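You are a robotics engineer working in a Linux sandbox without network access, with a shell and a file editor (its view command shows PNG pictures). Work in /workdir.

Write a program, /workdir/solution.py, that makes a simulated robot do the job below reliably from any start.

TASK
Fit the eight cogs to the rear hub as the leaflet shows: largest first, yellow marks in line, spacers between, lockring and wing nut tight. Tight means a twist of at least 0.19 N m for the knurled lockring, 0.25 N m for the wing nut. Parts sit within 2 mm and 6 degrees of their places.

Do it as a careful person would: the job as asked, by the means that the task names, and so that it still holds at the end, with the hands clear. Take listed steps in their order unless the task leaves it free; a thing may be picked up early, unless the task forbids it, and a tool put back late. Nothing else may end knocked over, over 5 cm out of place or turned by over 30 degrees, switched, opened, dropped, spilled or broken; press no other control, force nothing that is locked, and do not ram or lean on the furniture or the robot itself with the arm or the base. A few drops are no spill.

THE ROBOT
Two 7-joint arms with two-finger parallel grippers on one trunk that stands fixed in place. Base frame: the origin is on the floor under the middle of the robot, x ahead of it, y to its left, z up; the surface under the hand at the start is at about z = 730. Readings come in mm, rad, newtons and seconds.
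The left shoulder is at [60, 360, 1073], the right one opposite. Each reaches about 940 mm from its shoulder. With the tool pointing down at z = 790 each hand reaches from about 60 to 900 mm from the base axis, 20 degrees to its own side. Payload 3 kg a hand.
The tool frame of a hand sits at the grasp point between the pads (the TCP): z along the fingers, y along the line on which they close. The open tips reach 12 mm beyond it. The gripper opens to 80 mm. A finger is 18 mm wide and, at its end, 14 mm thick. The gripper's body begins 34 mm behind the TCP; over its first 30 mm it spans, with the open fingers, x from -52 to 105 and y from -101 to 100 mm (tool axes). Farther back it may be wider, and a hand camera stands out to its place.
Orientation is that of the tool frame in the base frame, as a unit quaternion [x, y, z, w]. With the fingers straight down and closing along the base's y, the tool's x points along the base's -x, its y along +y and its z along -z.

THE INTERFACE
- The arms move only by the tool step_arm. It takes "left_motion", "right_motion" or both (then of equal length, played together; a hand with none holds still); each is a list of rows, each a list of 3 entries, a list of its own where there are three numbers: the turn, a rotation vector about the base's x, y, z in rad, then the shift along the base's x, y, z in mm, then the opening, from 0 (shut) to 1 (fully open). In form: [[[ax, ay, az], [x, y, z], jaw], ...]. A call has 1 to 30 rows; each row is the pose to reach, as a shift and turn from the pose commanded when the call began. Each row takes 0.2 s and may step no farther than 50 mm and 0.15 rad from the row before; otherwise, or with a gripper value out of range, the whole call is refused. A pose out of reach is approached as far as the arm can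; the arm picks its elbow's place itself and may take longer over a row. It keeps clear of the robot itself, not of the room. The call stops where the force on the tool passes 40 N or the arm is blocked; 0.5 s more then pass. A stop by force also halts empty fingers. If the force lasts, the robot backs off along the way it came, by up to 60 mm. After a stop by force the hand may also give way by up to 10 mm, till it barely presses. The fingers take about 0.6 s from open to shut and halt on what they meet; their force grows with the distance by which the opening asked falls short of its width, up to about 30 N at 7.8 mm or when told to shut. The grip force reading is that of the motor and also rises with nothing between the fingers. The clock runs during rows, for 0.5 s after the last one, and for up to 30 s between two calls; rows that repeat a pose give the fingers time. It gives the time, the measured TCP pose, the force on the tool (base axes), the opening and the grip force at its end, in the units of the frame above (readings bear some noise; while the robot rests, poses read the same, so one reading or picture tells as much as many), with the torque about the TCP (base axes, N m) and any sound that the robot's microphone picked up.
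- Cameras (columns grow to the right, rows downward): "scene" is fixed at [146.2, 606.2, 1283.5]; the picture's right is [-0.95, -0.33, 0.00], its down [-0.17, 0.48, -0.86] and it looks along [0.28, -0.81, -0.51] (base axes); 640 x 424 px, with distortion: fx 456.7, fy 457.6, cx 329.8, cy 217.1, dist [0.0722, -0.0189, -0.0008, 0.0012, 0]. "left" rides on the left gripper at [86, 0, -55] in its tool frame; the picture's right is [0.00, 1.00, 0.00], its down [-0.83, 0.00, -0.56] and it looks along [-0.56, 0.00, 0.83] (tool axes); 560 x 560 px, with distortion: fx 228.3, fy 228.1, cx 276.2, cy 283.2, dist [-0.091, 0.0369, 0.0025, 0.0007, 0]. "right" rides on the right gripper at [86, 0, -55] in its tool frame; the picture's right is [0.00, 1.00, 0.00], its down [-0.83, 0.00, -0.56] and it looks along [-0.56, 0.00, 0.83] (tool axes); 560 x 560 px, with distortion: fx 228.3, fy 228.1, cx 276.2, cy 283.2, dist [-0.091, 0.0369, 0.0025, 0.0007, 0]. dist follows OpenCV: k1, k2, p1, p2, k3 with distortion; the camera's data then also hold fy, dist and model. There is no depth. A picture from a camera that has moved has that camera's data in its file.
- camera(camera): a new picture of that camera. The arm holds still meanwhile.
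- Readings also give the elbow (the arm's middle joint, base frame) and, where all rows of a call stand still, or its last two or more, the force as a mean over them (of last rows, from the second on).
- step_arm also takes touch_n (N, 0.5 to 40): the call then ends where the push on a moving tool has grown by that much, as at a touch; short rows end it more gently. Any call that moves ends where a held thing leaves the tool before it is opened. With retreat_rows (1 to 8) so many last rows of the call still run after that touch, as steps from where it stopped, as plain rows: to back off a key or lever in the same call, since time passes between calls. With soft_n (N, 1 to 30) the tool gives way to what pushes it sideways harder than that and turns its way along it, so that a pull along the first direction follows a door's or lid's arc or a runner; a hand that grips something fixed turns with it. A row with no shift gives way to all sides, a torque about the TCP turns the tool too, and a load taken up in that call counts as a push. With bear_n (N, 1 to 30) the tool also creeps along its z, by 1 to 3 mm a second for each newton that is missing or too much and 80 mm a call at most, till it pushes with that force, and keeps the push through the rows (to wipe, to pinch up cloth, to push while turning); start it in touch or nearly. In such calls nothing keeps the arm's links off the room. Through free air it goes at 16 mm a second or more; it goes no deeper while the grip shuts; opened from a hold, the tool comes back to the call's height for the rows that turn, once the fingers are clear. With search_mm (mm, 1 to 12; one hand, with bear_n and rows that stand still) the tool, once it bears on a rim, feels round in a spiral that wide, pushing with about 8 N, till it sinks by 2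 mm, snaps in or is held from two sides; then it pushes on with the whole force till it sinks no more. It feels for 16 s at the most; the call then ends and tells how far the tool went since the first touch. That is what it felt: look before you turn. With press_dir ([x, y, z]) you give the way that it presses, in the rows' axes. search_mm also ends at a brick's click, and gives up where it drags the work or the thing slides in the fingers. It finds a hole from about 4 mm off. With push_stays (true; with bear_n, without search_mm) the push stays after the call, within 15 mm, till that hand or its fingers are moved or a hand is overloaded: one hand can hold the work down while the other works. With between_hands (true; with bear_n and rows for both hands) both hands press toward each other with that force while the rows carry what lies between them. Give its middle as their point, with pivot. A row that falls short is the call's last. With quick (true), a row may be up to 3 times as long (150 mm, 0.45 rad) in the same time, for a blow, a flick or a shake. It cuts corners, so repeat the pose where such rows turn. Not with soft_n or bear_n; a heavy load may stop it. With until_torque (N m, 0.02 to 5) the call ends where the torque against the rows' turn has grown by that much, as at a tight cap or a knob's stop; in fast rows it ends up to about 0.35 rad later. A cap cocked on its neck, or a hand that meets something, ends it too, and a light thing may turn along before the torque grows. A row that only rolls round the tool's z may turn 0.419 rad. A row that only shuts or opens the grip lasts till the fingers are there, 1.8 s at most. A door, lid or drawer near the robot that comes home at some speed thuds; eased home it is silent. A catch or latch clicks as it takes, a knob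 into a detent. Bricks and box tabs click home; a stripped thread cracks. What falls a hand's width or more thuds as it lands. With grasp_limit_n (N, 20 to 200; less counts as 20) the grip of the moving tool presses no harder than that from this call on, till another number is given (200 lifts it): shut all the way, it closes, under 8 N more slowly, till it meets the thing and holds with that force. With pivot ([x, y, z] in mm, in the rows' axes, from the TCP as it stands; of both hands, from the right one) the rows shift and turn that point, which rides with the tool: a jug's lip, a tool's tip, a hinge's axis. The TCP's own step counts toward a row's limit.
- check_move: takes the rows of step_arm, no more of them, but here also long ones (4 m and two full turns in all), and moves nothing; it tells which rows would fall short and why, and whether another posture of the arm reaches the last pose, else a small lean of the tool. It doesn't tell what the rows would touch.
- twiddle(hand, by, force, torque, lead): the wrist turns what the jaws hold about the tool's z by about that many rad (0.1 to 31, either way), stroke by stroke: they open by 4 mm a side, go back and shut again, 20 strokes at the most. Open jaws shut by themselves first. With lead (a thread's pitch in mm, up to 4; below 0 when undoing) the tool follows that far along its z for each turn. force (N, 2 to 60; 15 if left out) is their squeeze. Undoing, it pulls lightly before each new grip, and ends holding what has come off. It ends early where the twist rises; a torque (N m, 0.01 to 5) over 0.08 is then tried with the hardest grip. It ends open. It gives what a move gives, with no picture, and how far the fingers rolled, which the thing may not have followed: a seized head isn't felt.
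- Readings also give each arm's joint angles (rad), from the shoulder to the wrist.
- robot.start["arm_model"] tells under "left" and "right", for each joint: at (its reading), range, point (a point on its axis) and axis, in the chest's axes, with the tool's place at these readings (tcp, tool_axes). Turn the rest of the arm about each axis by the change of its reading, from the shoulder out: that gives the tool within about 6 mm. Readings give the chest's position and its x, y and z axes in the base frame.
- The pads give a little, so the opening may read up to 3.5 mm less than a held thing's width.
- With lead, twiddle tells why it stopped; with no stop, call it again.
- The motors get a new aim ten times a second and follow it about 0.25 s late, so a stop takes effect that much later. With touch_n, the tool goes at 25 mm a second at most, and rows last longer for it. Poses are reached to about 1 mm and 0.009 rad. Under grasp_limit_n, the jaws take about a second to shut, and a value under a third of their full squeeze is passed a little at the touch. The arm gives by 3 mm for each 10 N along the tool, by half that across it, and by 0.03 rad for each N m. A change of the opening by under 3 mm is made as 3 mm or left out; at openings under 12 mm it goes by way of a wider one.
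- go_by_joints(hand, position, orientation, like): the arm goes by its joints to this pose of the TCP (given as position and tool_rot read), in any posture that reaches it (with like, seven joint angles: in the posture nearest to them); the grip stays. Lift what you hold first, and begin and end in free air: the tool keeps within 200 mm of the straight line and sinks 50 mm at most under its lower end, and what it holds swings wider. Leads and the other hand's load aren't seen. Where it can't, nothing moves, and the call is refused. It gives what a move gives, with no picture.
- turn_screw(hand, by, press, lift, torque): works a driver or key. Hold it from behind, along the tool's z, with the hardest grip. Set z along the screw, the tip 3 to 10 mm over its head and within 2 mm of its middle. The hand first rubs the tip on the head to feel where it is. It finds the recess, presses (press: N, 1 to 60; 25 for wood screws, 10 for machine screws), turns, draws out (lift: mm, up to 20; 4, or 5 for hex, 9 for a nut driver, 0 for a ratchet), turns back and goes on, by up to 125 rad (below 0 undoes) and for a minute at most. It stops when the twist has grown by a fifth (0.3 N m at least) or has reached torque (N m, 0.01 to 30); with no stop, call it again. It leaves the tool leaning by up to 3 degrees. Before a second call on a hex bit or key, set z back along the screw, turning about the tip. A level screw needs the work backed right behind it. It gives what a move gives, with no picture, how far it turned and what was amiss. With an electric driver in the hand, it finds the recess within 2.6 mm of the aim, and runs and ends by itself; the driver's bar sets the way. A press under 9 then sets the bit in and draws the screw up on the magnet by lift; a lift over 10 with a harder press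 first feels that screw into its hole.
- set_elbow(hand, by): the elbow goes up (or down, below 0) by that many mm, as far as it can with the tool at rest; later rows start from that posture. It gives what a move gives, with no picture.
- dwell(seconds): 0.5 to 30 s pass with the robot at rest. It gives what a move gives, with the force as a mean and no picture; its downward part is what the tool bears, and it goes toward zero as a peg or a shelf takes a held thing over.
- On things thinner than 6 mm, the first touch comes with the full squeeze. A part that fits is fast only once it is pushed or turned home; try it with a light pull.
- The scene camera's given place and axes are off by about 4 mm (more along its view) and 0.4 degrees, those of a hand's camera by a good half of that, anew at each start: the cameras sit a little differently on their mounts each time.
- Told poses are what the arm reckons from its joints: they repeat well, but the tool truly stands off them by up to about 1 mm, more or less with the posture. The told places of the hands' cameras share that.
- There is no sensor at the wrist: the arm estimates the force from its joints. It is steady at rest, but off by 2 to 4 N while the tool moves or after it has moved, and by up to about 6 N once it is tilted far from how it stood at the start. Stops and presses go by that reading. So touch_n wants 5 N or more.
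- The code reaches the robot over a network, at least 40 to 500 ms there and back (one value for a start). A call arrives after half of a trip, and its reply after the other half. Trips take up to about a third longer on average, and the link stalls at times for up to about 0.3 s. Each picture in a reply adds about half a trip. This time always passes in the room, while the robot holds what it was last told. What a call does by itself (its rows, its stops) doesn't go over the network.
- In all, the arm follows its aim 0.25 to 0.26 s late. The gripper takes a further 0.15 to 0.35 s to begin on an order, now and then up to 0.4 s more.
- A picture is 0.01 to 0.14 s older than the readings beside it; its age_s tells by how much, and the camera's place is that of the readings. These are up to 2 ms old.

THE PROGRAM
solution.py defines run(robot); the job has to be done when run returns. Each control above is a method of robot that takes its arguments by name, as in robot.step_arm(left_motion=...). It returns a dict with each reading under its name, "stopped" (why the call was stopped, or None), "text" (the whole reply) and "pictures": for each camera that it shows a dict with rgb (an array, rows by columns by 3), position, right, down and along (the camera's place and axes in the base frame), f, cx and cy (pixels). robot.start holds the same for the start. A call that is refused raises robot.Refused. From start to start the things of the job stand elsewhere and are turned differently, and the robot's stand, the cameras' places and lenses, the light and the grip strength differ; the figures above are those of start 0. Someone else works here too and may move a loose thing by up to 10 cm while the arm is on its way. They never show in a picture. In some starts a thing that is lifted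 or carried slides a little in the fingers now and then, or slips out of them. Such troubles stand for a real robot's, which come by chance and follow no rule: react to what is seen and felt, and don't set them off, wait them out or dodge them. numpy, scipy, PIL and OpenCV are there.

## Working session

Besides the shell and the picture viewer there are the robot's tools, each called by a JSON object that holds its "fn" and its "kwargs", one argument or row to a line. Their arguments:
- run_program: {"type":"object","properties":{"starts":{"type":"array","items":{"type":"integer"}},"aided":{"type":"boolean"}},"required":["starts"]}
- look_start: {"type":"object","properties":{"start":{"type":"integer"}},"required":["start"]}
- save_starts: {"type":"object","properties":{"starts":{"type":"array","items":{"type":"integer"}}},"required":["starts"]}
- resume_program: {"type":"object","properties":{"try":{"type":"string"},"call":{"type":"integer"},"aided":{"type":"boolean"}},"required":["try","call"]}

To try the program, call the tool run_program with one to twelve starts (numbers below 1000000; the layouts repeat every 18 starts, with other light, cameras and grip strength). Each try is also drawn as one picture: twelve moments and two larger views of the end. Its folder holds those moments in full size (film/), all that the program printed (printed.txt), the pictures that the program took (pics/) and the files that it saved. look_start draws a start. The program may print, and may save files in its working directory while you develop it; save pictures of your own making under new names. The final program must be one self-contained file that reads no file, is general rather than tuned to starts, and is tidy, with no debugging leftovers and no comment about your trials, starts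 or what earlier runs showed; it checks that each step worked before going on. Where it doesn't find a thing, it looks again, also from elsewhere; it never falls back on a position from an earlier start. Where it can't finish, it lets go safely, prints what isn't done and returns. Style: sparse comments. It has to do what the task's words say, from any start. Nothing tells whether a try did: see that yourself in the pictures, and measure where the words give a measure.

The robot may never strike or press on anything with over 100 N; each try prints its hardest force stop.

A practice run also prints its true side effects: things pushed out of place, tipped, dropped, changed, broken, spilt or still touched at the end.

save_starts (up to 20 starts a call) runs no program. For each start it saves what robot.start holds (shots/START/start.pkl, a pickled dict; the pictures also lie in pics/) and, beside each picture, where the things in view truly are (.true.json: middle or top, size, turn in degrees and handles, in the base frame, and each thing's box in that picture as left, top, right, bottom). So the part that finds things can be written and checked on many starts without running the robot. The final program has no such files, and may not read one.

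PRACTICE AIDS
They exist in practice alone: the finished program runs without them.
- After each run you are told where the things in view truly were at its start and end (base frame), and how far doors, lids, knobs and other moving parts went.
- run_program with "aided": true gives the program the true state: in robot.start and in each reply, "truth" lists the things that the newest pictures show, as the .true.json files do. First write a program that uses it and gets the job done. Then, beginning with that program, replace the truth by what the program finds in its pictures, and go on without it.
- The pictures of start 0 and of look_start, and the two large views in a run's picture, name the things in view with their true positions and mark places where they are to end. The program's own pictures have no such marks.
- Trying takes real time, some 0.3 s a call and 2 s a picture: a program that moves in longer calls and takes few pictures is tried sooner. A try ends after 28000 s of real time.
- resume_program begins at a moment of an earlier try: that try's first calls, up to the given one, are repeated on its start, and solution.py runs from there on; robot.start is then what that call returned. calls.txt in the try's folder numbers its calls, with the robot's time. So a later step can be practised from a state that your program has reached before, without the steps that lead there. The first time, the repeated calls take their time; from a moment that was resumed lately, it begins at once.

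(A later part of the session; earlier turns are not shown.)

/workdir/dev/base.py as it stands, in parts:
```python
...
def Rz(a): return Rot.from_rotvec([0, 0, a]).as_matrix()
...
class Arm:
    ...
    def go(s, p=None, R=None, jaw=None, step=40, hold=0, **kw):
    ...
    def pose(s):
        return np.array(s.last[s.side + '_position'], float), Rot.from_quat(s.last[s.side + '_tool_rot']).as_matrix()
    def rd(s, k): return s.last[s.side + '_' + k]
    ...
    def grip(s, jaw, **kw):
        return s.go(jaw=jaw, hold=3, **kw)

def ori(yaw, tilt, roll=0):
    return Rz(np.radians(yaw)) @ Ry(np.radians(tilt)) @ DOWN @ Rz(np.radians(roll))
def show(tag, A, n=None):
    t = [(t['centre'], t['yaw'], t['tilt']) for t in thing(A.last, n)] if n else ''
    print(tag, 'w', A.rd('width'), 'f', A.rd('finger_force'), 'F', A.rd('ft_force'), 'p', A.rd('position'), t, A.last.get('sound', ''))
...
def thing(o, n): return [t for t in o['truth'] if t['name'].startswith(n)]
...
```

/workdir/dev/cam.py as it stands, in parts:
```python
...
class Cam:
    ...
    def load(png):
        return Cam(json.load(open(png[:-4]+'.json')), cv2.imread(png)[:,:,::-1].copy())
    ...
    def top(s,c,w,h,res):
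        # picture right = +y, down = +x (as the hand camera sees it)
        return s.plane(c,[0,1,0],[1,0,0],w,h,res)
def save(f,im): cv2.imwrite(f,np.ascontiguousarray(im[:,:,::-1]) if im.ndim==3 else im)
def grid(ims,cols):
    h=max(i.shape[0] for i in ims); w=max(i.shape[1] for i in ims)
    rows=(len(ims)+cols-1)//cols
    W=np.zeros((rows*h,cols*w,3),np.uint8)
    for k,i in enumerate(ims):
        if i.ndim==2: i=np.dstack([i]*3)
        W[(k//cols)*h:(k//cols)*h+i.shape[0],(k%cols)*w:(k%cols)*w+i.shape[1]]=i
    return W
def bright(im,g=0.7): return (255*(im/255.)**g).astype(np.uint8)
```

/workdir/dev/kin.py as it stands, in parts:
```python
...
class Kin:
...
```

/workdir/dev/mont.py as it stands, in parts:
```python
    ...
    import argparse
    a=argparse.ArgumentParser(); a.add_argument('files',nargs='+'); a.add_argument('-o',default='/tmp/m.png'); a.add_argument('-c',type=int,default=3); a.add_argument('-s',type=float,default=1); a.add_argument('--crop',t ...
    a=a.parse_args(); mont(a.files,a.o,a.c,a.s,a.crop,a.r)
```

```bash
cd /workdir; for d in runs/013*; do echo $d; cut -c1-420 $d/printed.txt; done
```

```text
runs/013_start0
down w 79.9 f 0.0 F [0.4, -0.8, 2.0] p [332.2, 34.9, 771.4]  
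grip w 62.1 f 29.5 F [0.4, -0.7, 1.9] p [332.2, 34.9, 771.5]  
(1, 0, 0) 6.4 [  0.2   0.  862.8] [2.8, -1.7, 1.2] 62.1 [([480.0, -165.0, 862.0], -90.0, 0)] stopped in row 3 (left hand): it sank and bears again, or is held from two sides; the commanded pose is now the measured one ['the left tool went since the first touch: [-0.4, 0.2, 0.1]', 'stopped in row 3 (left hand): it sank and bears again, or is held from two sides; the commanded pose is now the measured one']
    [([479.0, -165.0, 874.0], -90.0, 0)]
(0, 1.2, 0) 4.3 [  0.2   0.  862.7] [-0.6, -0.8, 1.2] 62.1 [([480.0, -165.0, 862.0], -90.0, 2)] stopped in row 3 (left hand): it sank and bears again, or is held from two sides; the commanded pose is now the measured one ['the left tool went since the first touch: [0.9, -1.1, -8.8]', 'stopped in row 3 (left hand): it sank and bears again, or is held from two sides; the commanded pose is now the measured one']
    [([480.0, -164.0, 875.0], -90.0, 2)]
(-1.5, -1, 0) 4.5 [  0.3   0.  862.5] [1.0, -1.6, 0.3] 62.1 [([480.0, -165.0, 862.0], -90.0, 1)] stopped in row 3 (left hand): it sank and bears again, or is held from two sides; the commanded pose is now the measured one ['the left tool went since the first touch: [1.1, 1.4, -8.8]', 'stopped in row 3 (left hand): it sank and bears again, or is held from two sides; the commanded pose is now the measured one']
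    [([480.0, -165.0, 875.0], -90.0, 1)]
(0, -2, 0) 5.8 [  0.4  -0.1 862.7] [1.3, -0.8, 2.2] 62.1 [([480.0, -165.0, 863.0], -91.0, 1)] stopped in row 3 (left hand): it sank and bears again, or is held from two sides; the commanded pose is now the measured one ['the left tool went since the first touch: [-0.1, 2.3, -8.5]', 'stopped in row 3 (left hand): it sank and bears again, or is held from two sides; the commanded pose is now the measured one']
    [([480.0, -165.0, 875.0], -91.0, 1)]
(1, 1, 1) 3.7 [  0.4   0.2 862.7] [-0.6, 0.4, 1.9] 62.1 [([480.0, -165.0, 863.0], -89.0, 2)] stopped in row 3 (left hand): it sank and bears again, or is held from two sides; the commanded pose is now the measured one ['the left tool went since the first touch: [-0.3, -1.2, -8.5]', 'stopped in row 3 (left hand): it sank and bears again, or is held from two sides; the commanded pose is now the measured one']
    [([480.0, -165.0, 875.0], -89.0, 2)]
(-1, 0, -1) 3.3 [  0.2   0.  862.8] [1.6, -0.4, 1.1] 62.1 [([480.0, -165.0, 863.0], -91.0, 2)] stopped in row 3 (left hand): it sank and bears again, or is held from two sides; the commanded pose is now the measured one ['the left tool went since the first touch: [0.8, 0.2, -8.5]', 'stopped in row 3 (left hand): it sank and bears again, or is held from two sides; the commanded pose is now the measured one']
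    [([480.0, -165.0, 875.0], -91.0, 2)]
(2, 2, 0) 10.4 [  0.1  -0.2 862.7] [-0.2, -0.3, 3.3] 62.1 [([480.0, -165.0, 863.0], -90.0, 3)] stopped in row 3 (left hand): it sank and bears again, or is held from two sides; the commanded pose is now the measured one ['the left tool went since the first touch: [-2.1, -2.1, -8.2]', 'stopped in row 3 (left hand): it sank and bears again, or is held from two sides; the commanded pose is now the measured one']
    [([480.0, -165.0, 875.0], -90.0, 3)]
runs/013_start10
down w 56.0 f 0.1 F [1.1, 0.6, -0.2] p [474.8, -310.0, 765.1]  
grip w 40.7 f 34.8 F [0.9, 0.5, -0.1] p [474.7, -310.0, 765.2]  
(1, 0, 0) 5.4 [ -0.1  -0.6 863.1] [0.2, 1.3, -0.7] 40.7 [([480.0, -65.0, 863.0], -90.0, 0)] stopped in row 3 (right hand): it sank and bears again, or is held from two sides; the commanded pose is now the measured one ['the right tool went since the first touch: [-0.5, -0.4, 0.0]', 'stopped in row 3 (right hand): it sank and bears again, or is held from two sides; the commanded pose is now the measured one']
    [([480.0, -65.0, 875.0], -90.0, 0)]
(0, 1.2, 0) 4.4 [  0.    0.  863.2] [0.3, 1.3, -0.5] 40.7 [([480.0, -65.0, 863.0], -90.0, 0)] stopped in row 3 (right hand): it sank and bears again, or is held from two sides; the commanded pose is now the measured one ['the right tool went since the first touch: [-0.3, -1.1, -8.6]', 'stopped in row 3 (right hand): it sank and bears again, or is held from two sides; the commanded pose is now the measured one']
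    [([480.0, -65.0, 875.0], -90.0, 0)]
(-1.5, -1, 0) 4.7 [  0.   -0.3 863.3] [-0.7, 1.3, 1.5] 40.7 [([480.0, -65.0, 863.0], -90.0, 0)] stopped in row 3 (right hand): it sank and bears again, or is held from two sides; the commanded pose is now the measured one ['the right tool went since the first touch: [1.6, 0.5, -8.7]', 'stopped in row 3 (right hand): it sank and bears again, or is held from two sides; the commanded pose is now the measured one']
    [([480.0, -65.0, 875.0], -90.0, 0)]
(0, -2, 0) 4.3 [ -0.1  -0.6 863.2] [0.4, 1.2, 0.0] 40.7 [([480.0, -65.0, 863.0], -90.0, 2)] stopped in row 3 (right hand): it sank and bears again, or is held from two sides; the commanded pose is now the measured one ['the right tool went since the first touch: [-0.4, 1.2, -8.5]', 'stopped in row 3 (right hand): it sank and bears again, or is held from two sides; the commanded pose is now the measured one']
    [([480.0, -65.0, 875.0], -90.0, 2)]
(1, 1, 1) 5.5 [  0.3  -0.3 863.2] [0.0, 0.3, -0.3] 40.7 [([480.0, -65.0, 863.0], -89.0, 2)] stopped in row 3 (right hand): it sank and bears again, or is held from two sides; the commanded pose is now the measured one ['the right tool went since the first touch: [-1.1, -1.4, -9.0]', 'stopped in row 3 (right hand): it sank and bears again, or is held from two sides; the commanded pose is now the measured one']
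    [([480.0, -65.0, 875.0], -89.0, 2)]
(-1, 0, -1) 7.1 [ -0.2   0.1 863.2] [-0.5, -0.1, 0.1] 40.7 [([480.0, -65.0, 863.0], -91.0, 2)] stopped in row 3 (right hand): it sank and bears again, or is held from two sides; the commanded pose is now the measured one ['the right tool went since the first touch: [0.2, 0.4, 0.0]', 'stopped in row 3 (right hand): it sank and bears again, or is held from two sides; the commanded pose is now the measured one']
    [([480.0, -65.0, 875.0], -91.0, 2)]
(2, 2, 0) 6.8 [ -0.2  -0.1 863.3] [0.1, 1.0, 0.1] 40.7 [([480.0, -65.0, 863.0], -90.0, 0)] stopped in row 3 (right hand): it sank and bears again, or is held from two sides; the commanded pose is now the measured one ['the right tool went since the first touch: [-2.3, -1.8, -8.9]', 'stopped in row 3 (right hand): it sank and bears again, or is held from two sides; the commanded pose is now the measured one']
    [([480.0, -65.0, 875.0], -90.0, 0)]
runs/013_start6
down w 55.9 f 0.0 F [1.1, -1.8, 0.6] p [575.3, -362.0, 763.8]  
grip w 41.0 f 30.1 F [1.0, -1.7, 0.8] p [575.2, -361.9, 763.8]  
(1, 0, 0) 7.7 [ -0.3  -0.8 841.7] [1.7, -0.8, -0.3] 41.0 [([580.0, -115.0, 842.0], -90.0, 0)] stopped in row 3 (right hand): it sank and bears again, or is held from two sides; the commanded pose is now the measured one ['the right tool went since the first touch: [-0.6, -0.3, 0.1]', 'stopped in row 3 (right hand): it sank and bears again, or is held from two sides; the commanded pose is now the measured one']
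    [([580.0, -115.0, 876.0], -90.0, 0)]
(0, 1.2, 0) 7.1 [ -0.2  -0.3 841.8] [1.9, -2.8, 0.2] 41.0 [([580.0, -115.0, 842.0], -91.0, 4)] stopped in row 3 (right hand): it sank and bears again, or is held from two sides; the commanded pose is now the measured one ['the right tool went since the first touch: [0.0, -2.1, -29.5]', 'stopped in row 3 (right hand): it sank and bears again, or is held from two sides; the commanded pose is now the measured one']
    [([580.0, -115.0, 875.0], -91.0, 4)]
(-1.5, -1, 0) 7.2 [ -0.4  -0.5 841.6] [1.8, -0.6, 0.8] 41.0 [([580.0, -115.0, 842.0], -90.0, 0)] stopped in row 3 (right hand): it sank and bears again, or is held from two sides; the commanded pose is now the measured one ['the right tool went since the first touch: [0.9, 0.9, -30.1]', 'stopped in row 3 (right hand): it sank and bears again, or is held from two sides; the commanded pose is now the measured one']
    [([580.0, -115.0, 875.0], -90.0, 0)]
(0, -2, 0) 12.7 [ -0.5  -0.8 841.7] [2.3, -1.7, 1.5] 41.0 [([580.0, -115.0, 842.0], -90.0, 0)] stopped in row 3 (right hand): it sank and bears again, or is held from two sides; the commanded pose is now the measured one ['the right tool went since the first touch: [-0.1, 0.1, 0.0]', 'stopped in row 3 (right hand): it sank and bears again, or is held from two sides; the commanded pose is now the measured one']
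    [([580.0, -115.0, 876.0], -90.0, 0)]
(1, 1, 1) 6.8 [  0.2  -0.1 841.6] [1.2, -1.3, 1.8] 41.0 [([580.0, -115.0, 842.0], -89.0, 0)] stopped in row 3 (right hand): it sank and bears again, or is held from two sides; the commanded pose is now the measured one ['the right tool went since the first touch: [-1.0, -1.6, -29.5]', 'stopped in row 3 (right hand): it sank and bears again, or is held from two sides; the commanded pose is now the measured one']
    [([580.0, -115.0, 876.0], -89.0, 0)]
(-1, 0, -1) 11.6 [ -0.1  -0.3 841.7] [1.3, -2.0, 0.8] 41.0 [([580.0, -115.0, 842.0], -91.0, 1)] stopped in row 3 (right hand): it sank and bears again, or is held from two sides; the commanded pose is now the measured one ['the right tool went since the first touch: [0.3, 0.5, 0.0]', 'stopped in row 3 (right hand): it sank and bears again, or is held from two sides; the commanded pose is now the measured one']
    [([580.0, -115.0, 876.0], -91.0, 1)]
(2, 2, 0) 10.0 [ -0.4  -0.3 841.5] [1.1, -1.7, 0.1] 41.0 [([580.0, -115.0, 843.0], -91.0, 1)] stopped in row 3 (right hand): it sank and bears again, or is held from two sides; the commanded pose is now the measured one ['the right tool went since the first touch: [-2.8, -2.3, -29.4]', 'stopped in row 3 (right hand): it sank and bears again, or is held from two sides; the commanded pose is now the measured one']
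    [([580.0, -115.0, 876.0], -91.0, 1)]
runs/013_start9
down w 80.0 f 0.2 F [-1.7, 2.1, 1.0] p [559.2, 151.3, 769.1]  
grip w 70.5 f 23.0 F [-1.8, 2.2, 1.1] p [559.2, 151.2, 769.3]  
(1, 0, 0) 6.8 [  0.1  -0.1 834.6] [-1.6, 4.0, 0.4] 70.5 [([480.0, -65.0, 835.0], -90.0, 0)] stopped in row 3 (left hand): it sank and bears again, or is held from two sides; the commanded pose is now the measured one ['the left tool went since the first touch: [-0.7, 0.6, -36.1]', 'stopped in row 3 (left hand): it sank and bears again, or is held from two sides; the commanded pose is now the measured one']
    [([480.0, -65.0, 875.0], -90.0, 0)]
(0, 1.2, 0) 17.1 [ -0.3   0.1 834.7] [-0.6, 3.0, -0.5] 70.5 [([480.0, -65.0, 835.0], -90.0, 0)] stopped in row 3 (left hand): it sank and bears again, or is held from two sides; the commanded pose is now the measured one ['the left tool went since the first touch: [-0.4, -0.3, -0.1]', 'stopped in row 3 (left hand): it sank and bears again, or is held from two sides; the commanded pose is now the measured one']
    [([480.0, -65.0, 875.0], -90.0, 0)]
(-1.5, -1, 0) 13.4 [  0.1   0.1 834.3] [-2.0, 1.5, 1.0] 70.5 [([480.0, -65.0, 835.0], -90.0, 0)] stopped in row 3 (left hand): it sank and bears again, or is held from two sides; the commanded pose is now the measured one ['the left tool went since the first touch: [1.0, 1.5, -36.4]', 'stopped in row 3 (left hand): it sank and bears again, or is held from two sides; the commanded pose is now the measured one']
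    [([480.0, -64.0, 875.0], -90.0, 0)]
(0, -2, 0) 8.6 [  0.1  -0.2 834. ] [-1.5, 2.8, 0.3] 70.5 [([480.0, -65.0, 835.0], -90.0, 0)] stopped in row 3 (left hand): it sank and bears again, or is held from two sides; the commanded pose is now the measured one ['the left tool went since the first touch: [0.0, 2.4, -36.2]', 'stopped in row 3 (left hand): it sank and bears again, or is held from two sides; the commanded pose is now the measured one']
    [([480.0, -64.0, 876.0], -90.0, 0)]
(1, 1, 1) 8.2 [ -0.1   0.1 834.2] [-3.8, 2.8, 0.7] 70.5 [([480.0, -65.0, 835.0], -89.0, 0)] stopped in row 3 (left hand): it sank and bears again, or is held from two sides; the commanded pose is now the measured one ['the left tool went since the first touch: [-1.1, -1.1, -36.2]', 'stopped in row 3 (left hand): it sank and bears again, or is held from two sides; the commanded pose is now the measured one']
    [([480.0, -64.0, 876.0], -89.0, 0)]
(-1, 0, -1) 7.1 [  0.3  -0.2 834.1] [0.3, 2.7, 0.8] 70.5 [([480.0, -65.0, 835.0], -91.0, 0)] stopped in row 3 (left hand): it sank and bears again, or is held from two sides; the commanded pose is now the measured one ['the left tool went since the first touch: [1.2, 0.4, -36.0]', 'stopped in row 3 (left hand): it sank and bears again, or is held from two sides; the commanded pose is now the measured one']
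    [([480.0, -65.0, 876.0], -91.0, 0)]
(2, 2, 0) 8.0 [  0.1  -0.2 834.1] [-1.9, 4.0, 0.0] 70.5 [([480.0, -65.0, 835.0], -90.0, 0)] stopped in row 3 (left hand): it sank and bears again, or is held from two sides; the commanded pose is now the measured one ['the left tool went since the first touch: [-1.4, -2.7, -36.2]', 'stopped in row 3 (left hand): it sank and bears again, or is held from two sides; the commanded pose is now the measured one']
    [([480.0, -65.0, 876.0], -90.0, 0)]
```

```bash
cd /workdir; cat > /tmp/k.py <<'E'
import sys,pickle,json,glob; sys.path.insert(0,'dev')
from kin import *
np.set_printoptions(suppress=True,precision=2,linewidth=200)
for k in range(18):
    s=pickle.load(open(f'shots/{k}/start.pkl','rb'))
    t=json.load(open(glob.glob(f'shots/{k}/pics/*scene.true.json')[0]))['things']
    c=[x for x in t if x['name'].startswith('twenty')][0]['centre']; sl=[x for x in t if 'sleeve' in x['name']]
    H=np.array(c[:2])+[35,-215]
    print(k,'hub',H,'sleeve rel',np.array(sl[0]['centre'][:2])-H if sl else None,s['left_position'],s['right_position'],s['chest position'],np.round(np.degrees(s['chest axes'][0][1]),2))
K=Kin(s,'left'); print(K.lo,K.hi); print(K.pt,K.ax,K.tcp,K.at)
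K=Kin(s,'right'); print(K.lo,K.hi)
print(s.keys())
E
python3 /tmp/k.py
```

```text
0 hub [ 480. -165.] sleeve rel [-171.   39.] [535.4, 112.4, 1078.1] [518.8, -260.5, 1083.1] [0.0, -0.0, 1073.0] 0.02
1 hub [480. -65.] sleeve rel [-109.  164.] [488.0, 275.2, 1079.3] [553.8, -206.7, 1021.9] [-0.1, 0.1, 1073.0] 0.02
2 hub [480. -65.] sleeve rel [-60. 265.] [583.9, 340.9, 1047.4] [509.3, -203.4, 1062.2] [0.0, -0.1, 1072.7] 0.02
3 hub [530. -15.] sleeve rel [123. -12.] [451.4, 303.0, 1035.6] [406.0, -60.0, 1108.1] [0.0, -0.1, 1073.0] 0.0
4 hub [480. -65.] sleeve rel [-215. -182.] [485.3, 242.5, 1025.4] [551.0, -124.6, 1096.1] [-0.1, 0.0, 1073.0] 0.0
5 hub [ 480. -165.] sleeve rel [ 98. -77.] [551.3, 124.8, 1036.7] [615.0, -269.5, 1040.7] [-0.1, 0.1, 1073.1] 0.0
6 hub [ 580. -115.] sleeve rel [115.  33.] [491.0, 173.3, 1016.3] [484.3, -251.0, 1108.3] [-0.1, 0.0, 1073.0] 0.02
7 hub [580. -15.] sleeve rel [ 78. -25.] [542.5, 389.5, 1021.9] [481.6, -59.3, 1009.9] [-0.0, -0.0, 1072.9] 0.02
8 hub [480. -65.] sleeve rel [ 11. 178.] [546.7, 290.3, 1067.2] [533.6, -170.9, 1044.9] [0.0, 0.2, 1073.0] 0.02
9 hub [480. -65.] sleeve rel [-162. -136.] [460.9, 247.8, 1039.3] [510.9, -172.2, 1023.6] [0.1, -0.0, 1073.0] 0.02
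10 hub [480. -65.] sleeve rel [79. 34.] [545.5, 264.9, 1090.7] [574.9, -188.1, 1079.4] [0.1, -0.2, 1072.8] 0.02
11 hub [480. -65.] sleeve rel [  5. 305.] [526.8, 271.1, 1082.9] [634.8, -205.1, 1072.3] [0.1, -0.1, 1073.1] 0.02
12 hub [480. -65.] sleeve rel [ 36. 189.] [477.4, 286.0, 1111.7] [542.3, -197.5, 1099.9] [-0.2, -0.1, 1073.0] 0.0
13 hub [480. -65.] sleeve rel [ -97. -172.] [525.3, 250.2, 1005.5] [652.5, -186.5, 1102.0] [-0.2, 0.0, 1073.0] 0.02
14 hub [480. -15.] sleeve rel [-104.  270.] [498.2, 400.2, 1021.5] [575.4, -149.5, 1093.6] [0.0, 0.2, 1072.8] 0.02
15 hub [480. -65.] sleeve rel [ -85. -321.] [572.5, 302.1, 1093.6] [517.2, -160.4, 1040.0] [-0.1, 0.0, 1072.8] 0.02
16 hub [580. -65.] sleeve rel [-38. 158.] [574.3, 380.4, 1071.5] [483.6, -199.2, 1064.8] [0.1, -0.0, 1073.0] 0.0
17 hub [ 530. -165.] sleeve rel [-182.  253.] [552.2, 167.2, 1055.0] [508.7, -250.1, 1076.8] [-0.0, 0.1, 1072.9] 0.02
[-2.86 -1.73 -2.86  0.1  -2.86 -0.58 -3.65] [2.86 1.73 2.86 3.04 2.86 3.12 2.08]
[[  60.   360.1 1072.9]
 [  60.   360.1 1072.9]
 [  47.9  363.7 1388.6]
 [ 124.7  333.7 1391.9]
 [ 470.   199.2 1261.7]
 [ 470.   199.2 1261.7]
 [ 552.1  167.2 1154.8]] [[ 0.    0.   -1.  ]
 [ 0.29  0.96  0.  ]
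 [ 0.04 -0.01 -1.  ]
 [ 0.36  0.93  0.  ]
 [-0.79  0.31  0.52]
 [ 0.36  0.93 -0.  ]
 [-0.    0.    1.  ]] [ 552.2  167.1 1054.8] [ 0.29 -0.04  0.08  2.16  0.    1.02  0.37]
[-2.86 -1.73 -2.86  0.1  -2.86 -0.58 -3.65] [2.86 1.73 2.86 3.04 2.86 3.12 2.08]
dict_keys(['stopped', 'text', 'time_s', 'left_position', 'left_tool_rot', 'left_ft_force', 'left_wrist_torque', 'left_width', 'left_finger_force', 'left_joint angles', 'left_elbow', 'right_position', 'right_tool_rot', 'right_ft_force', 'right_wrist_torque', 'right_width', 'right_finger_force', 'right_joint angles', 'right_elbow', 'chest position', 'chest axes', 'pictures', 'arm_model'])
```

```bash
cd /workdir; cat > /tmp/z.py <<'E'
import sys,glob,json; sys.path.insert(0,'dev')
from cam import *
ims=[]
for k in range(18):
    t=json.load(open(glob.glob(f'shots/{k}/pics/*scene.true.json')[0]))['things']
    c=[x for x in t if x['name'].startswith('twenty')][0]['centre']; H=np.array(c[:2])+[35,-215]
    L=Cam.load(f'shots/{k}/pics/000_left.png'); R=Cam.load(f'shots/{k}/pics/000_right.png')
    a=L.top([H[0]+60,H[1]+10,740],880,620,3.3); b=R.top([H[0]+60,H[1]+10,740],880,620,3.3)
    im=np.hstack([b[:,:133],a[:,133:]]); im=bright(im,0.75).copy(); cv2.putText(im,str(k),(3,14),0,0.5,(255,255,0),1); ims.append(im)
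save('/tmp/m.png',grid(ims,5))
E
python3 /tmp/z.py
```

```text
(no output)
```

View /tmp/m.png

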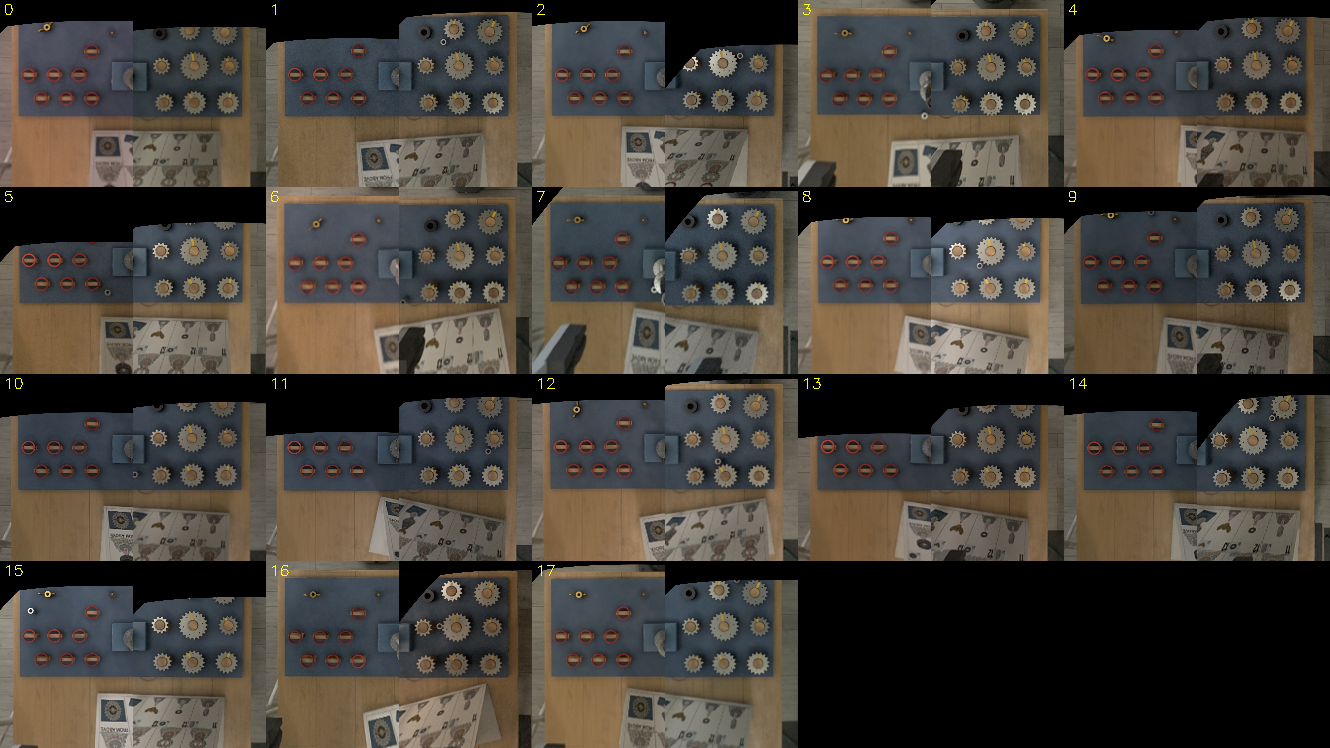

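```bash
cd /workdir; cat >> dev/base.py <<'E'
import builtins
_log = open('log.txt', 'w')
def print(*a, **k):
    builtins.print(*a, **k, file=_log); _log.flush()
np.set_printoptions(suppress=True, linewidth=200)
def notes(o): return [l[:260] for l in o['text'].split('\n') if not l.startswith(('left_', 'right_', 'time', 'chest', 'truth'))]
def sync(A, o):
    A.last = o; A.p, A.R = A.pose(); return o
E
cat dev/base.py > solution.py; cat >> solution.py <<'E'

def run(robot):
    L, R = Arm(robot, 'left'), Arm(robot, 'right')
    c = np.array(thing(robot.start, 'twenty')[0]['centre'])
    H = c + [35, -215, -762]
    def stack(o): return [(t['name'][:6], t['centre'], t['yaw'], t['tilt']) for t in o['truth'] if t['centre'][2] > 790]
    def search(A):
        o = sync(A, robot.step_arm(**{A.side + '_motion': [[[0, 0, 0], [0, 0, 0], 0]] * 3}, bear_n=5, search_mm=3, press_dir=[0, 0, -1]))
        print(' search', A.p - H, A.rd('ft_force'), A.rd('width'), stack(o)[-2:], notes(o)[:1], A.rd('joint angles'))
    R.go(H + [0, -200, 1000], ori(0, 0))
    R.go(H + [0, -150, 950], ori(90, -90, 90), jaw=0.3)
    Q = ori(-80, 0)
    p = c + [0, 0, -8.8]
    L.go(p + [0, 0, 200] - Q[:, 0] * 36, Q, jaw=1)
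    L.go(p + [0, 0, 25] - Q[:, 0] * 36, Q)
    L.go(p - Q[:, 0] * 36, Q, step=5, touch_n=8)
    L.go(p, step=4, touch_n=8)
    L.grip(75 / 80)
    L.go(p + [0, 0, 20], step=2)
    L.go([p[0], p[1], 935], step=15)
    L.go(H + [0, 0, 935], ori(-90, 0), step=15); robot.camera(camera='left')
    L.go(H + [0, 0, 880], step=5, touch_n=8)
    R.go(H + [0, -90, 886.5]); robot.camera(camera='right')
    R.go(H + [0, -35, 886.5], step=5, touch_n=8)
    R.grip(0); show('pinch', R, 'twenty')
    L.grip(1); L.go(L.p + [0, 0, -1.5]); L.go(L.p + [0, 40, 0], step=5); show('away', L, 'twenty')
    L.go(L.p + [0, 60, 60])
    L.go(H + [0, 80, 930], ori(90, 34)); L.go(H + [0, 50, 915]); robot.camera(camera='left')
    R.go(H + [0, -35, 874], step=5); search(R)
    robot.camera(camera='left')
    R.go(R.p + [0, 0, 6], step=3); R.grip(0.15); R.go(R.p + [0, -40, 0], step=5); show('away', R, 'twenty')
    robot.camera(camera='left')
    R.go(H + [0, -200, 1000]); R.go(H + [0, -200, 1000], ori(0, 0)); R.go(H + [0, -250, 1000], ori(-90, 34))
    L.go(H + [0, 250, 1000])
    def put(A, c, yaw0, yaw1, tilt, off, jaw, slide=False, name=''):
        Q = ori(yaw0, tilt); p = H + c - Q @ off
        s = Rz(np.radians(yaw0)) @ [22, 0, 0] * slide
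        A.go([p[0], p[1], 960] + s, Q, jaw=jaw)
        A.go(p + s + [0, 0, 35]); robot.camera(camera=A.side)
        A.go(p + s, step=5, touch_n=8)
        if slide: A.go(p, step=3, touch_n=8)
        A.grip(0, grasp_limit_n=20); A.grip(0, grasp_limit_n=200); print(name); show(' grip', A); print(' ', A.rd('joint angles'))
        A.go(p + [0, 0, 20], step=5); A.go([p[0], p[1], 935])
        Q = ori(yaw1, tilt); h = H - Q @ off
        A.go(h + [0, 0, 920], Q); robot.camera(camera=A.side)
        A.go(h + [0, 0, 874], step=5, touch_n=8); robot.camera(camera=A.side)
        search(A)
        A.go(A.p + [0, 0, 1]); A.grip(min(1, A.rd('width') / 80 + 0.12))
        A.go([A.p[0], A.p[1], 935]); o = robot.camera(camera=A.side); print(' ', stack(o))
        A.go(H + [0, 250 if A is L else -250, 1000])
    T = [-3, 0, 7]
    cogs = [((-140, 310, 762), -115, 80, True), ((80, 215, 762), -60, 80, False), ((80, 320, 762), -105, 80, False), ((-148, 200, 762), -90, 80, False), ((-35, 325, 762), -70, 80, False), ((80, 120, 762), -125, 100, False)]
    sp = [(-80, -125), (70, -125), (-5, -165), (70, -205), (-5, -245), (70, -285), (-5, -325)]
    for i, (c, y, y1, slide) in enumerate(cogs):
        put(R, (*sp[i], 756.5), -90, -90, 34, T, 0.7, name='spacer')
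        put(L, c, y1 + y + 90, y1, 34, T, 1, slide, name='cog')
    put(R, (*sp[6], 756.5), -90, -60, 0, [0, 0, 9], 0.7, name='spacer')
    L.go(R=ori(0, 0))
    put(L, (-35, 112, 762), -65, -80, 0, [0, 0, 9.5], 0.8, name='cog')
E
```

```text
(no output)
```

{"fn": "run_program", "kwargs": {
  "starts": [9],
  "aided": true
}}

```text
start 9: the program ran to its end; ended at 570 s after 288 calls; force stops 0; side effects: none; picture: runs/014_start9/film.png
truly, at the start (base frame, mm): twenty-one tooth cog middle [445.0, 150.0, 762.0], turned -80.0 degrees; cog spacer middle [550.0, -190.0, 756.0], turned -90.0 degrees; nineteen tooth cog middle [340.0, 245.0, 762.0], turned -115.0 degrees; cog spacer middle [550.0, -270.0, 756.0], turned -90.0 degrees; seventeen tooth cog middle [560.0, 150.0, 762.0], turned -60.0 degrees; cog spacer middle [550.0, -350.0, 756.0], turned -90.0 degrees; sixteen tooth cog middle [560.0, 255.0, 762.0], turned -105.0 degrees; cog spacer middle [475.0, -230.0, 756.0], turned -90.0 degrees; fifteen tooth cog middle [332.0, 135.0, 762.0], turned -90.0 degrees; cog spacer middle [475.0, -310.0, 756.0], turned -90.0 degrees; fourteen tooth cog middle [445.0, 260.0, 762.0], turned -70.0 degrees; cog spacer middle [475.0, -390.0, 756.0], turned -90.0 degrees; thirteen tooth cog middle [560.0, 55.0, 762.0], turned -125.0 degrees; cog spacer middle [400.0, -190.0, 756.0], turned -90.0 degrees; twelve tooth cog middle [445.0, 47.0, 762.0], turned -75.0 degrees; axle sleeve middle [318.0, -201.0, 748.0], turned 1.0 degrees
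truly, at the end (base frame, mm): twenty-one tooth cog middle [480.0, -65.0, 835.0], turned -90.0 degrees; nineteen tooth cog middle [480.0, -65.0, 839.0], turned -90.0 degrees; seventeen tooth cog middle [480.0, -65.0, 844.0], turned -90.0 degrees; sixteen tooth cog middle [480.0, -65.0, 849.0], turned -90.0 degrees; fifteen tooth cog middle [480.0, -65.0, 853.0], turned -90.0 degrees; fourteen tooth cog middle [480.0, -65.0, 858.0], turned -90.0 degrees; cog spacer middle [480.0, -65.0, 865.0], turned -60.0 degrees; thirteen tooth cog middle [480.0, -65.0, 862.0], turned -90.0 degrees; twelve tooth cog middle [480.0, -65.0, 867.0], turned -90.0 degrees; axle sleeve middle [318.0, -201.0, 748.0], turned 1.0 degrees; axle washer middle [340.0, -125.0, 752.0], turned -90.0 degrees; knurled lockring middle [340.0, 35.0, 746.0], turned -90.0 degrees; wing nut middle [326.0, -329.0, 750.0], turned -89.0 degrees; clamped rear hub middle [480.0, -65.0, 822.0], turned -90.0 degrees; hub board middle [450.0, -65.0, 747.0], turned -90.0 degrees; hub leaflet middle [786.0, 33.0, 863.0], turned -98.0 degrees
```

```bash
cd /workdir; ls runs/014*; cut -c1-330 runs/014*/log.txt
```

```text
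calls.txt
film
film.png
log.txt
pics
printed.txt
solution.py
pinch w 1.8 f 23.1 F [5.4, -2.3, -1.3] p [479.9, -100.9, 886.6] [([480.0, -65.0, 886.0], -90.0, 0)] 
away w 80.0 f 0.0 F [-1.5, -0.3, -1.5] p [480.4, -25.9, 878.8] [([480.0, -65.0, 885.0], -90.0, 0)] 
 search [ -0.9 -35.8 846. ] [6.4, -2.1, 1.7] 1.8 [('twenty', [480.0, -65.0, 843.0], -91.0, 3)] ["right joints allow a turn about the tool's z of: [3.316, -2.269]"] [0.363, 0.565, -0.216, 2.374, 1.784, 1.595, -1.328]
away w 11.8 f 0.0 F [5.9, 3.9, 5.3] p [478.8, -137.7, 854.1] [([480.0, -65.0, 835.0], -90.0, 0)] 
spacer
 grip w 41.2 f 22.4 F [1.9, -1.9, 0.2] p [399.7, -191.4, 763.7]  
  [0.284, 0.339, 0.084, 2.62, 1.644, 0.529, 0.33]
 search [ -0.6  -1.1 851.7] [3.1, -2.3, -0.4] 41.2 [('twenty', [480.0, -65.0, 835.0], -90.0, 0), ('cog sp', [480.0, -65.0, 844.0], -90.0, 0)] ["right joints allow a turn about the tool's z of: [1.047, -6.283]"] [0.347, 0.274, 0.223, 2.4, 1.279, 0.456, 0.949]
  [('twenty', [480.0, -65.0, 835.0], -90.0, 0), ('cog sp', [480.0, -65.0, 837.0], -91.0, 0)]
cog
 grip w 78.4 f 23.0 F [-1.0, 4.1, -1.2] p [339.8, 246.3, 769.2]  
  [0.176, 0.26, 0.045, 2.742, 1.002, 0.648, 0.216]
 search [  0.2   1.1 851.2] [-2.8, 2.2, 0.2] 78.0 [('ninete', [480.0, -65.0, 840.0], -90.0, 0), ('cog sp', [480.0, -65.0, 837.0], -90.0, 0)] ["left joints allow a turn about the tool's z of: [6.283, -0.873]"] [0.442, 0.456, 0.318, 2.15, 1.026, 0.435, 1.18]
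  [('twenty', [480.0, -65.0, 835.0], -90.0, 0), ('ninete', [480.0, -65.0, 840.0], -90.0, 0), ('cog sp', [480.0, -65.0, 837.0], -90.0, 0)]
spacer
 grip w 41.2 f 22.7 F [2.3, -2.1, 0.3] p [549.9, -191.5, 764.4]  
  [0.138, 0.538, 0.11, 2.238, 1.21, 0.559, 0.689]
 search [ -0.9  -2.2 856.1] [3.1, 0.6, 0.1] 41.2 [('ninete', [480.0, -65.0, 839.0], -90.0, 0), ('cog sp', [480.0, -65.0, 837.0], -90.0, 0)] ["right joints allow a turn about the tool's z of: [1.047, -6.283]"] [0.33, 0.262, 0.239, 2.407, 1.272, 0.456, 0.965]
  [('twenty', [480.0, -65.0, 835.0], -90.0, 0), ('cog sp', [480.0, -65.0, 842.0], -90.0, 0), ('ninete', [480.0, -65.0, 839.0], -90.0, 0), ('cog sp', [480.0, -65.0, 837.0], -90.0, 0)]
cog
 grip w 70.5 f 23.0 F [-1.4, 2.3, 3.0] p [560.3, 151.3, 770.1]  
  [0.188, 0.552, 0.204, 2.208, 1.585, 0.339, 0.742]
 search [  0.1   1.3 855.7] [-2.1, 4.1, 0.6] 70.5 [('sevent', [480.0, -65.0, 848.0], -90.0, 0), ('cog sp', [480.0, -65.0, 837.0], -90.0, 0)] ["left joints allow a turn about the tool's z of: [6.283, -0.873]"] [0.422, 0.447, 0.337, 2.157, 0.998, 0.429, 1.204]
  [('twenty', [480.0, -65.0, 835.0], -90.0, 0), ('cog sp', [480.0, -65.0, 842.0], -90.0, 0), ('ninete', [480.0, -65.0, 839.0], -90.0, 0), ('sevent', [480.0, -65.0, 844.0], -90.0, 0), ('cog sp', [480.0, -65.0, 837.0], -90.0, 0)]
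spacer
 grip w 41.2 f 22.9 F [2.1, -1.5, 0.0] p [474.6, -231.3, 764.0]  
  [0.133, 0.417, 0.07, 2.464, 1.358, 0.569, 0.483]
 search [ -0.6   0.2 872.9] [2.0, -0.3, 1.0] 41.1 [('cog sp', [480.0, -65.0, 866.0], -90.0, 10), ('cog sp', [480.0, -65.0, 837.0], -90.0, 0)] ["right joints allow a turn about the tool's z of: [1.047, -4.712]"] [0.33, 0.218, 0.237, 2.417, 1.22, 0.48, 1.021]
  [('twenty', [480.0, -65.0, 835.0], -90.0, 0), ('cog sp', [480.0, -65.0, 842.0], -90.0, 0), ('ninete', [480.0, -65.0, 839.0], -90.0, 0), ('sevent', [480.0, -65.0, 844.0], -90.0, 0), ('cog sp', [480.0, -65.0, 866.0], -90.0, 9), ('cog sp', [480.0, -65.0, 837.0], -90.0, 0)]
cog
 grip w 66.6 f 23.2 F [-1.5, 3.6, 2.4] p [560.2, 255.8, 769.6]  
  [0.047, 0.576, 0.024, 2.121, 0.757, 0.841, 0.572]
 search [ -0.4   0.8 860.4] [-1.5, 3.1, 1.1] 66.6 [('cog sp', [480.0, -65.0, 847.0], -90.0, 0), ('cog sp', [480.0, -65.0, 837.0], -90.0, 0)] ["left joints allow a turn about the tool's z of: [6.283, -0.873]"] [0.433, 0.435, 0.325, 2.161, 1.025, 0.438, 1.185]
  [('twenty', [480.0, -65.0, 835.0], -90.0, 0), ('cog sp', [480.0, -65.0, 842.0], -90.0, 0), ('ninete', [480.0, -65.0, 839.0], -90.0, 0), ('sevent', [480.0, -65.0, 844.0], -90.0, 0), ('sixtee', [480.0, -65.0, 849.0], -90.0, 0), ('cog sp', [480.0, -65.0, 846.0], -90.0, 0), ('cog sp', [480.0, -65.0, 837.0], -90.0, 0)]
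spacer
 grip w 41.1 f 22.7 F [1.7, -1.8, -0.8] p [550.3, -271.4, 763.9]  
  [0.042, 0.52, 0.033, 2.264, 1.124, 0.648, 0.621]
 search [ -0.9  -1.7 865.2] [2.7, -0.1, -0.3] 41.2 [('cog sp', [480.0, -65.0, 846.0], -90.0, 0), ('cog sp', [480.0, -65.0, 837.0], -90.0, 0)] ["right joints allow a turn about the tool's z of: [1.047, -6.283]"] [0.323, 0.237, 0.244, 2.416, 1.246, 0.464, 0.995]
  [('twenty', [480.0, -65.0, 835.0], -90.0, 0), ('cog sp', [480.0, -65.0, 842.0], -90.0, 0), ('ninete', [480.0, -65.0, 839.0], -90.0, 0), ('cog sp', [480.0, -65.0, 851.0], -90.0, 0), ('sevent', [480.0, -65.0, 844.0], -90.0, 0), ('sixtee', [480.0, -65.0, 849.0], -90.0, 0), ('cog sp', [480.0, -65.0, 846.0], -90.0, 0), ('cog sp', [
cog
 grip w 62.5 f 23.3 F [-2.1, 3.6, 0.7] p [332.0, 136.5, 768.7]  
  [0.394, 0.288, 0.197, 2.697, 1.745, 0.489, 0.267]
 search [  0.5   1.4 865.1] [-1.9, 1.1, -0.7] 62.5 [('fiftee', [480.0, -65.0, 858.0], -90.0, 0), ('cog sp', [480.0, -65.0, 837.0], -90.0, 0)] ["left joints allow a turn about the tool's z of: [6.283, -0.873]"] [0.436, 0.424, 0.319, 2.162, 1.007, 0.449, 1.206]
  [('twenty', [480.0, -65.0, 835.0], -90.0, 0), ('cog sp', [480.0, -65.0, 842.0], -90.0, 0), ('ninete', [480.0, -65.0, 839.0], -90.0, 0), ('cog sp', [480.0, -65.0, 851.0], -90.0, 0), ('sevent', [480.0, -65.0, 844.0], -90.0, 0), ('sixtee', [480.0, -65.0, 849.0], -90.0, 0), ('cog sp', [480.0, -65.0, 846.0], -90.0, 0), ('fiftee', [
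spacer
 grip w 41.1 f 22.7 F [1.7, -1.3, -0.7] p [475.2, -311.5, 763.7]  
  [0.021, 0.408, -0.024, 2.477, 1.215, 0.653, 0.431]
 search [ -1.1  -1.8 870. ] [3.4, -2.1, 0.4] 41.1 [('cog sp', [480.0, -65.0, 863.0], -90.0, 0), ('cog sp', [480.0, -65.0, 837.0], -90.0, 0)] ["right joints allow a turn about the tool's z of: [1.047, -4.712]"] [0.326, 0.223, 0.243, 2.421, 1.236, 0.468, 1.007]
  [('twenty', [480.0, -65.0, 835.0], -90.0, 0), ('cog sp', [480.0, -65.0, 842.0], -90.0, 0), ('ninete', [480.0, -65.0, 839.0], -90.0, 0), ('cog sp', [480.0, -65.0, 851.0], -90.0, 0), ('sevent', [480.0, -65.0, 844.0], -90.0, 0), ('sixtee', [480.0, -65.0, 849.0], -90.0, 0), ('cog sp', [480.0, -65.0, 846.0], -91.0, 0), ('fiftee', [
cog
 grip w 58.8 f 17.7 F [0.0, 1.3, 1.6] p [444.5, 261.4, 769.1]  
  [0.145, 0.342, 0.017, 2.581, 1.569, 0.552, 0.396]
 search [  0.1   1.4 869.7] [0.2, 2.7, 1.8] 58.8 [('fourte', [480.0, -65.0, 862.0], -90.0, 0), ('cog sp', [480.0, -65.0, 837.0], -90.0, 0)] ["left joints allow a turn about the tool's z of: [6.283, -0.873]"] [0.445, 0.41, 0.311, 2.166, 0.993, 0.454, 1.222]
  [('twenty', [480.0, -65.0, 835.0], -90.0, 0), ('cog sp', [480.0, -65.0, 842.0], -90.0, 0), ('ninete', [480.0, -65.0, 839.0], -90.0, 0), ('cog sp', [480.0, -65.0, 851.0], -90.0, 0), ('sevent', [480.0, -65.0, 844.0], -90.0, 0), ('sixtee', [480.0, -65.0, 849.0], -90.0, 0), ('cog sp', [480.0, -65.0, 846.0], -91.0, 0), ('fiftee', [
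spacer
 grip w 41.1 f 23.0 F [2.2, -1.0, -0.6] p [549.2, -351.3, 764.2]  
  [-0.054, 0.524, -0.052, 2.248, 1.035, 0.742, 0.559]
 search [ -0.8   0.5 878.3] [2.2, -1.2, 0.1] 40.8 [('fourte', [480.0, -65.0, 858.0], -90.0, 0), ('cog sp', [480.0, -65.0, 837.0], -90.0, 0)] ["right joints allow a turn about the tool's z of: [1.047, -4.712]"] [0.33, 0.202, 0.243, 2.424, 1.22, 0.469, 1.033]
  [('twenty', [480.0, -65.0, 835.0], -90.0, 0), ('cog sp', [480.0, -65.0, 842.0], -90.0, 0), ('ninete', [480.0, -65.0, 839.0], -90.0, 0), ('cog sp', [480.0, -65.0, 851.0], -90.0, 0), ('sevent', [480.0, -65.0, 844.0], -90.0, 0), ('cog sp', [480.0, -66.0, 867.0], -91.0, 17), ('sixtee', [480.0, -65.0, 849.0], -90.0, 0), ('cog sp', 
cog
 grip w 54.6 f 23.0 F [-1.0, 2.4, 1.1] p [559.9, 55.9, 769.1]  
  [0.265, 0.674, 0.182, 1.979, 0.808, 0.691, 0.86]
 search [ -0.5   0.9 874.1] [-1.8, -0.5, 2.7] 54.6 [('thirte', [480.0, -65.0, 867.0], -90.0, 1), ('cog sp', [480.0, -65.0, 837.0], -90.0, 0)] ["left joints allow a turn about the tool's z of: [6.283, -0.698]"] [0.464, 0.398, 0.377, 2.203, 1.274, 0.202, 1.306]
  [('twenty', [480.0, -65.0, 835.0], -90.0, 0), ('cog sp', [480.0, -65.0, 842.0], -90.0, 0), ('ninete', [480.0, -65.0, 839.0], -90.0, 0), ('cog sp', [480.0, -65.0, 851.0], -90.0, 0), ('sevent', [480.0, -65.0, 844.0], -90.0, 0), ('cog sp', [480.0, -65.0, 860.0], -91.0, 0), ('sixtee', [480.0, -65.0, 849.0], -90.0, 0), ('cog sp', [
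spacer
 grip w 41.0 f 22.7 F [0.6, -2.4, -0.2] p [474.9, -389.4, 765.7]  
  [-0.117, 0.36, 0.031, 2.628, -0.068, 0.155, 1.55]
 search [ -0.5  -0.3 876. ] [-0.3, -1.0, 1.0] 41.0 [('thirte', [480.0, -65.0, 863.0], -90.0, 0), ('cog sp', [480.0, -65.0, 837.0], -90.0, 0)] ["right joints allow a turn about the tool's z of: [0.349, -5.934]"] [0.236, 0.237, 0.365, 2.354, -0.162, 0.571, 1.78]
  [('twenty', [480.0, -65.0, 835.0], -90.0, 0), ('cog sp', [480.0, -65.0, 842.0], -90.0, 0), ('ninete', [480.0, -65.0, 839.0], -90.0, 0), ('cog sp', [480.0, -65.0, 851.0], -90.0, 0), ('sevent', [480.0, -65.0, 844.0], -90.0, 0), ('cog sp', [480.0, -65.0, 860.0], -91.0, 0), ('sixtee', [480.0, -65.0, 849.0], -90.0, 0), ('cog sp', [
cog
 grip w 50.4 f 22.9 F [-2.3, -0.2, 1.0] p [445.1, 47.1, 771.5]  
  [0.492, 0.466, 0.155, 2.372, -0.215, 0.316, -0.297]
 search [  0.   -0.1 876.7] [-0.9, 0.0, 1.6] 50.4 [('cog sp', [480.0, -65.0, 837.0], -90.0, 0), ('twelve', [480.0, -65.0, 867.0], -91.0, 0)] ["left joints allow a turn about the tool's z of: [3.665, -3.316]"] [0.494, 0.431, 0.304, 2.046, -0.195, 0.684, -0.483]
  [('twenty', [480.0, -65.0, 835.0], -90.0, 0), ('cog sp', [480.0, -65.0, 842.0], -90.0, 0), ('ninete', [480.0, -65.0, 839.0], -90.0, 0), ('cog sp', [480.0, -65.0, 851.0], -90.0, 0), ('sevent', [480.0, -65.0, 844.0], -90.0, 0), ('cog sp', [480.0, -65.0, 860.0], -91.0, 0), ('sixtee', [480.0, -65.0, 849.0], -90.0, 0), ('cog sp', [
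```

```bash
cd /workdir; ls -l --time-style=full-iso runs/014_start9/ runs/014_start9/pics | awk '{print $7,$9}' | sed -n '1,14p;$p'; ls -l --time-style=full-iso solution.py; tail -5 runs/014_start9/calls.txt
cat dev/base.py > solution.py; cat >> solution.py <<'E'

def run(robot):
    L, R = Arm(robot, 'left'), Arm(robot, 'right')
    H = np.array([480., -65, 0])
    def tr(o, n): return [(t['centre'], t['yaw'], t['tilt'], t['foot_top_z']) for t in thing(o, n)]
    def search(A):
        o = sync(A, robot.step_arm(**{A.side + '_motion': [[[0, 0, 0], [0, 0, 0], 0]] * 3}, bear_n=5, search_mm=3, press_dir=[0, 0, -1]))
        print(' search', A.p - H, A.rd('ft_force'), A.rd('width'), notes(o), A.rd('joint angles'))
    def pick(c, z, Q, jaw, name=None):
        R.go([c[0], c[1], 950], Q, jaw=jaw); R.go([c[0], c[1], z + 25]); o = robot.camera(camera='right')
        print([(t['name'], t['centre'], t['size'], t['foot_top_z']) for t in o['truth'] if 'cog' not in t['name']])
        R.go([c[0], c[1], z], step=5, touch_n=8); show('down', R, name)
        R.grip(0, grasp_limit_n=20); R.grip(0, grasp_limit_n=200); show('grip', R, name); print(R.rd('joint angles'))
        R.go([c[0], c[1], z + 20], step=5); R.go([c[0], c[1], 950]); robot.camera(camera='right')
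    def tw(name, **kw):
        t0 = R.last['time_s']; o = sync(R, robot.twiddle(hand='right', **kw)); R.jaw = R.rd('width') / 80
        print('twiddle', kw, round(o['time_s'] - t0), R.p - H, notes(o), tr(o, name), R.rd('wrist_torque'))
    R.go(R=ori(-30, 0))
    pick((340, 35), 753, ori(-30, 0), 0.75, 'knurl')
    R.go(H + [0, 0, 950], ori(0, 0)); R.go(H + [0, 0, 925]); R.go(H + [0, 0, 892], step=5, touch_n=6)
    search(R); show('ring', R, 'knurl')
    tw('knurl', by=30, lead=1, force=20, torque=0.35)
    robot.camera(camera='right')
    tw('knurl', by=30, lead=1, force=20, torque=0.35)
    R.go(H + [0, 0, 960], jaw=0.8); R.go(R=ori(0, 0))
    pick((318, -201), 758, ori(0, 20), 0.5, 'axle sl')
    Q = ori(0, 20); off = Q @ [0, 0, 0]
    R.go(H + [0, 0, 950]); R.go(H + [0, 0, 928]); search(R); show('sleeve', R, 'axle sl')
    robot.camera(camera='right')
    R.grip(0.4); show('open', R, 'axle sl'); R.go(H + [0, 0, 960])
    robot.camera(camera='right')
    pick((340, -125), 761, ori(0, 0), 0.5, 'axle w')
    R.go(H + [0, 0, 950]); R.go(H + [0, 0, 920]); search(R); show('washer', R, 'axle w')
    R.grip(0.45); show('open', R, 'axle w'); R.go(H + [0, 0, 960])
    robot.camera(camera='right')
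    pick((326, -329), 753, ori(1, 0), 0.5, 'wing')
    R.go(H + [0, 0, 950]); R.go(H + [0, 0, 923]); search(R); show('nut', R, 'wing')
    robot.camera(camera='right')
    print(tr(R.last, 'wing'))
E
```

```text
 
 
00:00:00.000000000 calls.txt
15:28:26.208635431 film
00:00:00.000000000 film.png
15:28:10.248636148 log.txt
15:28:10.236186645 pics
14:53:05.830877771 printed.txt
14:53:05.515873515 solution.py
 
 
 
00:00:00.000000000 000_left.json
00:00:00.000000000 000_left.png
00:00:00.000000000 330_left.png
-rw-r--r-- 1 agent agent 7183 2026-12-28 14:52:45.515202322 +0000 solution.py
284 563.5 s step_arm
285 565.5 s step_arm
286 566.7 s step_arm
287 567.0 s camera
288 569.6 s step_arm
```

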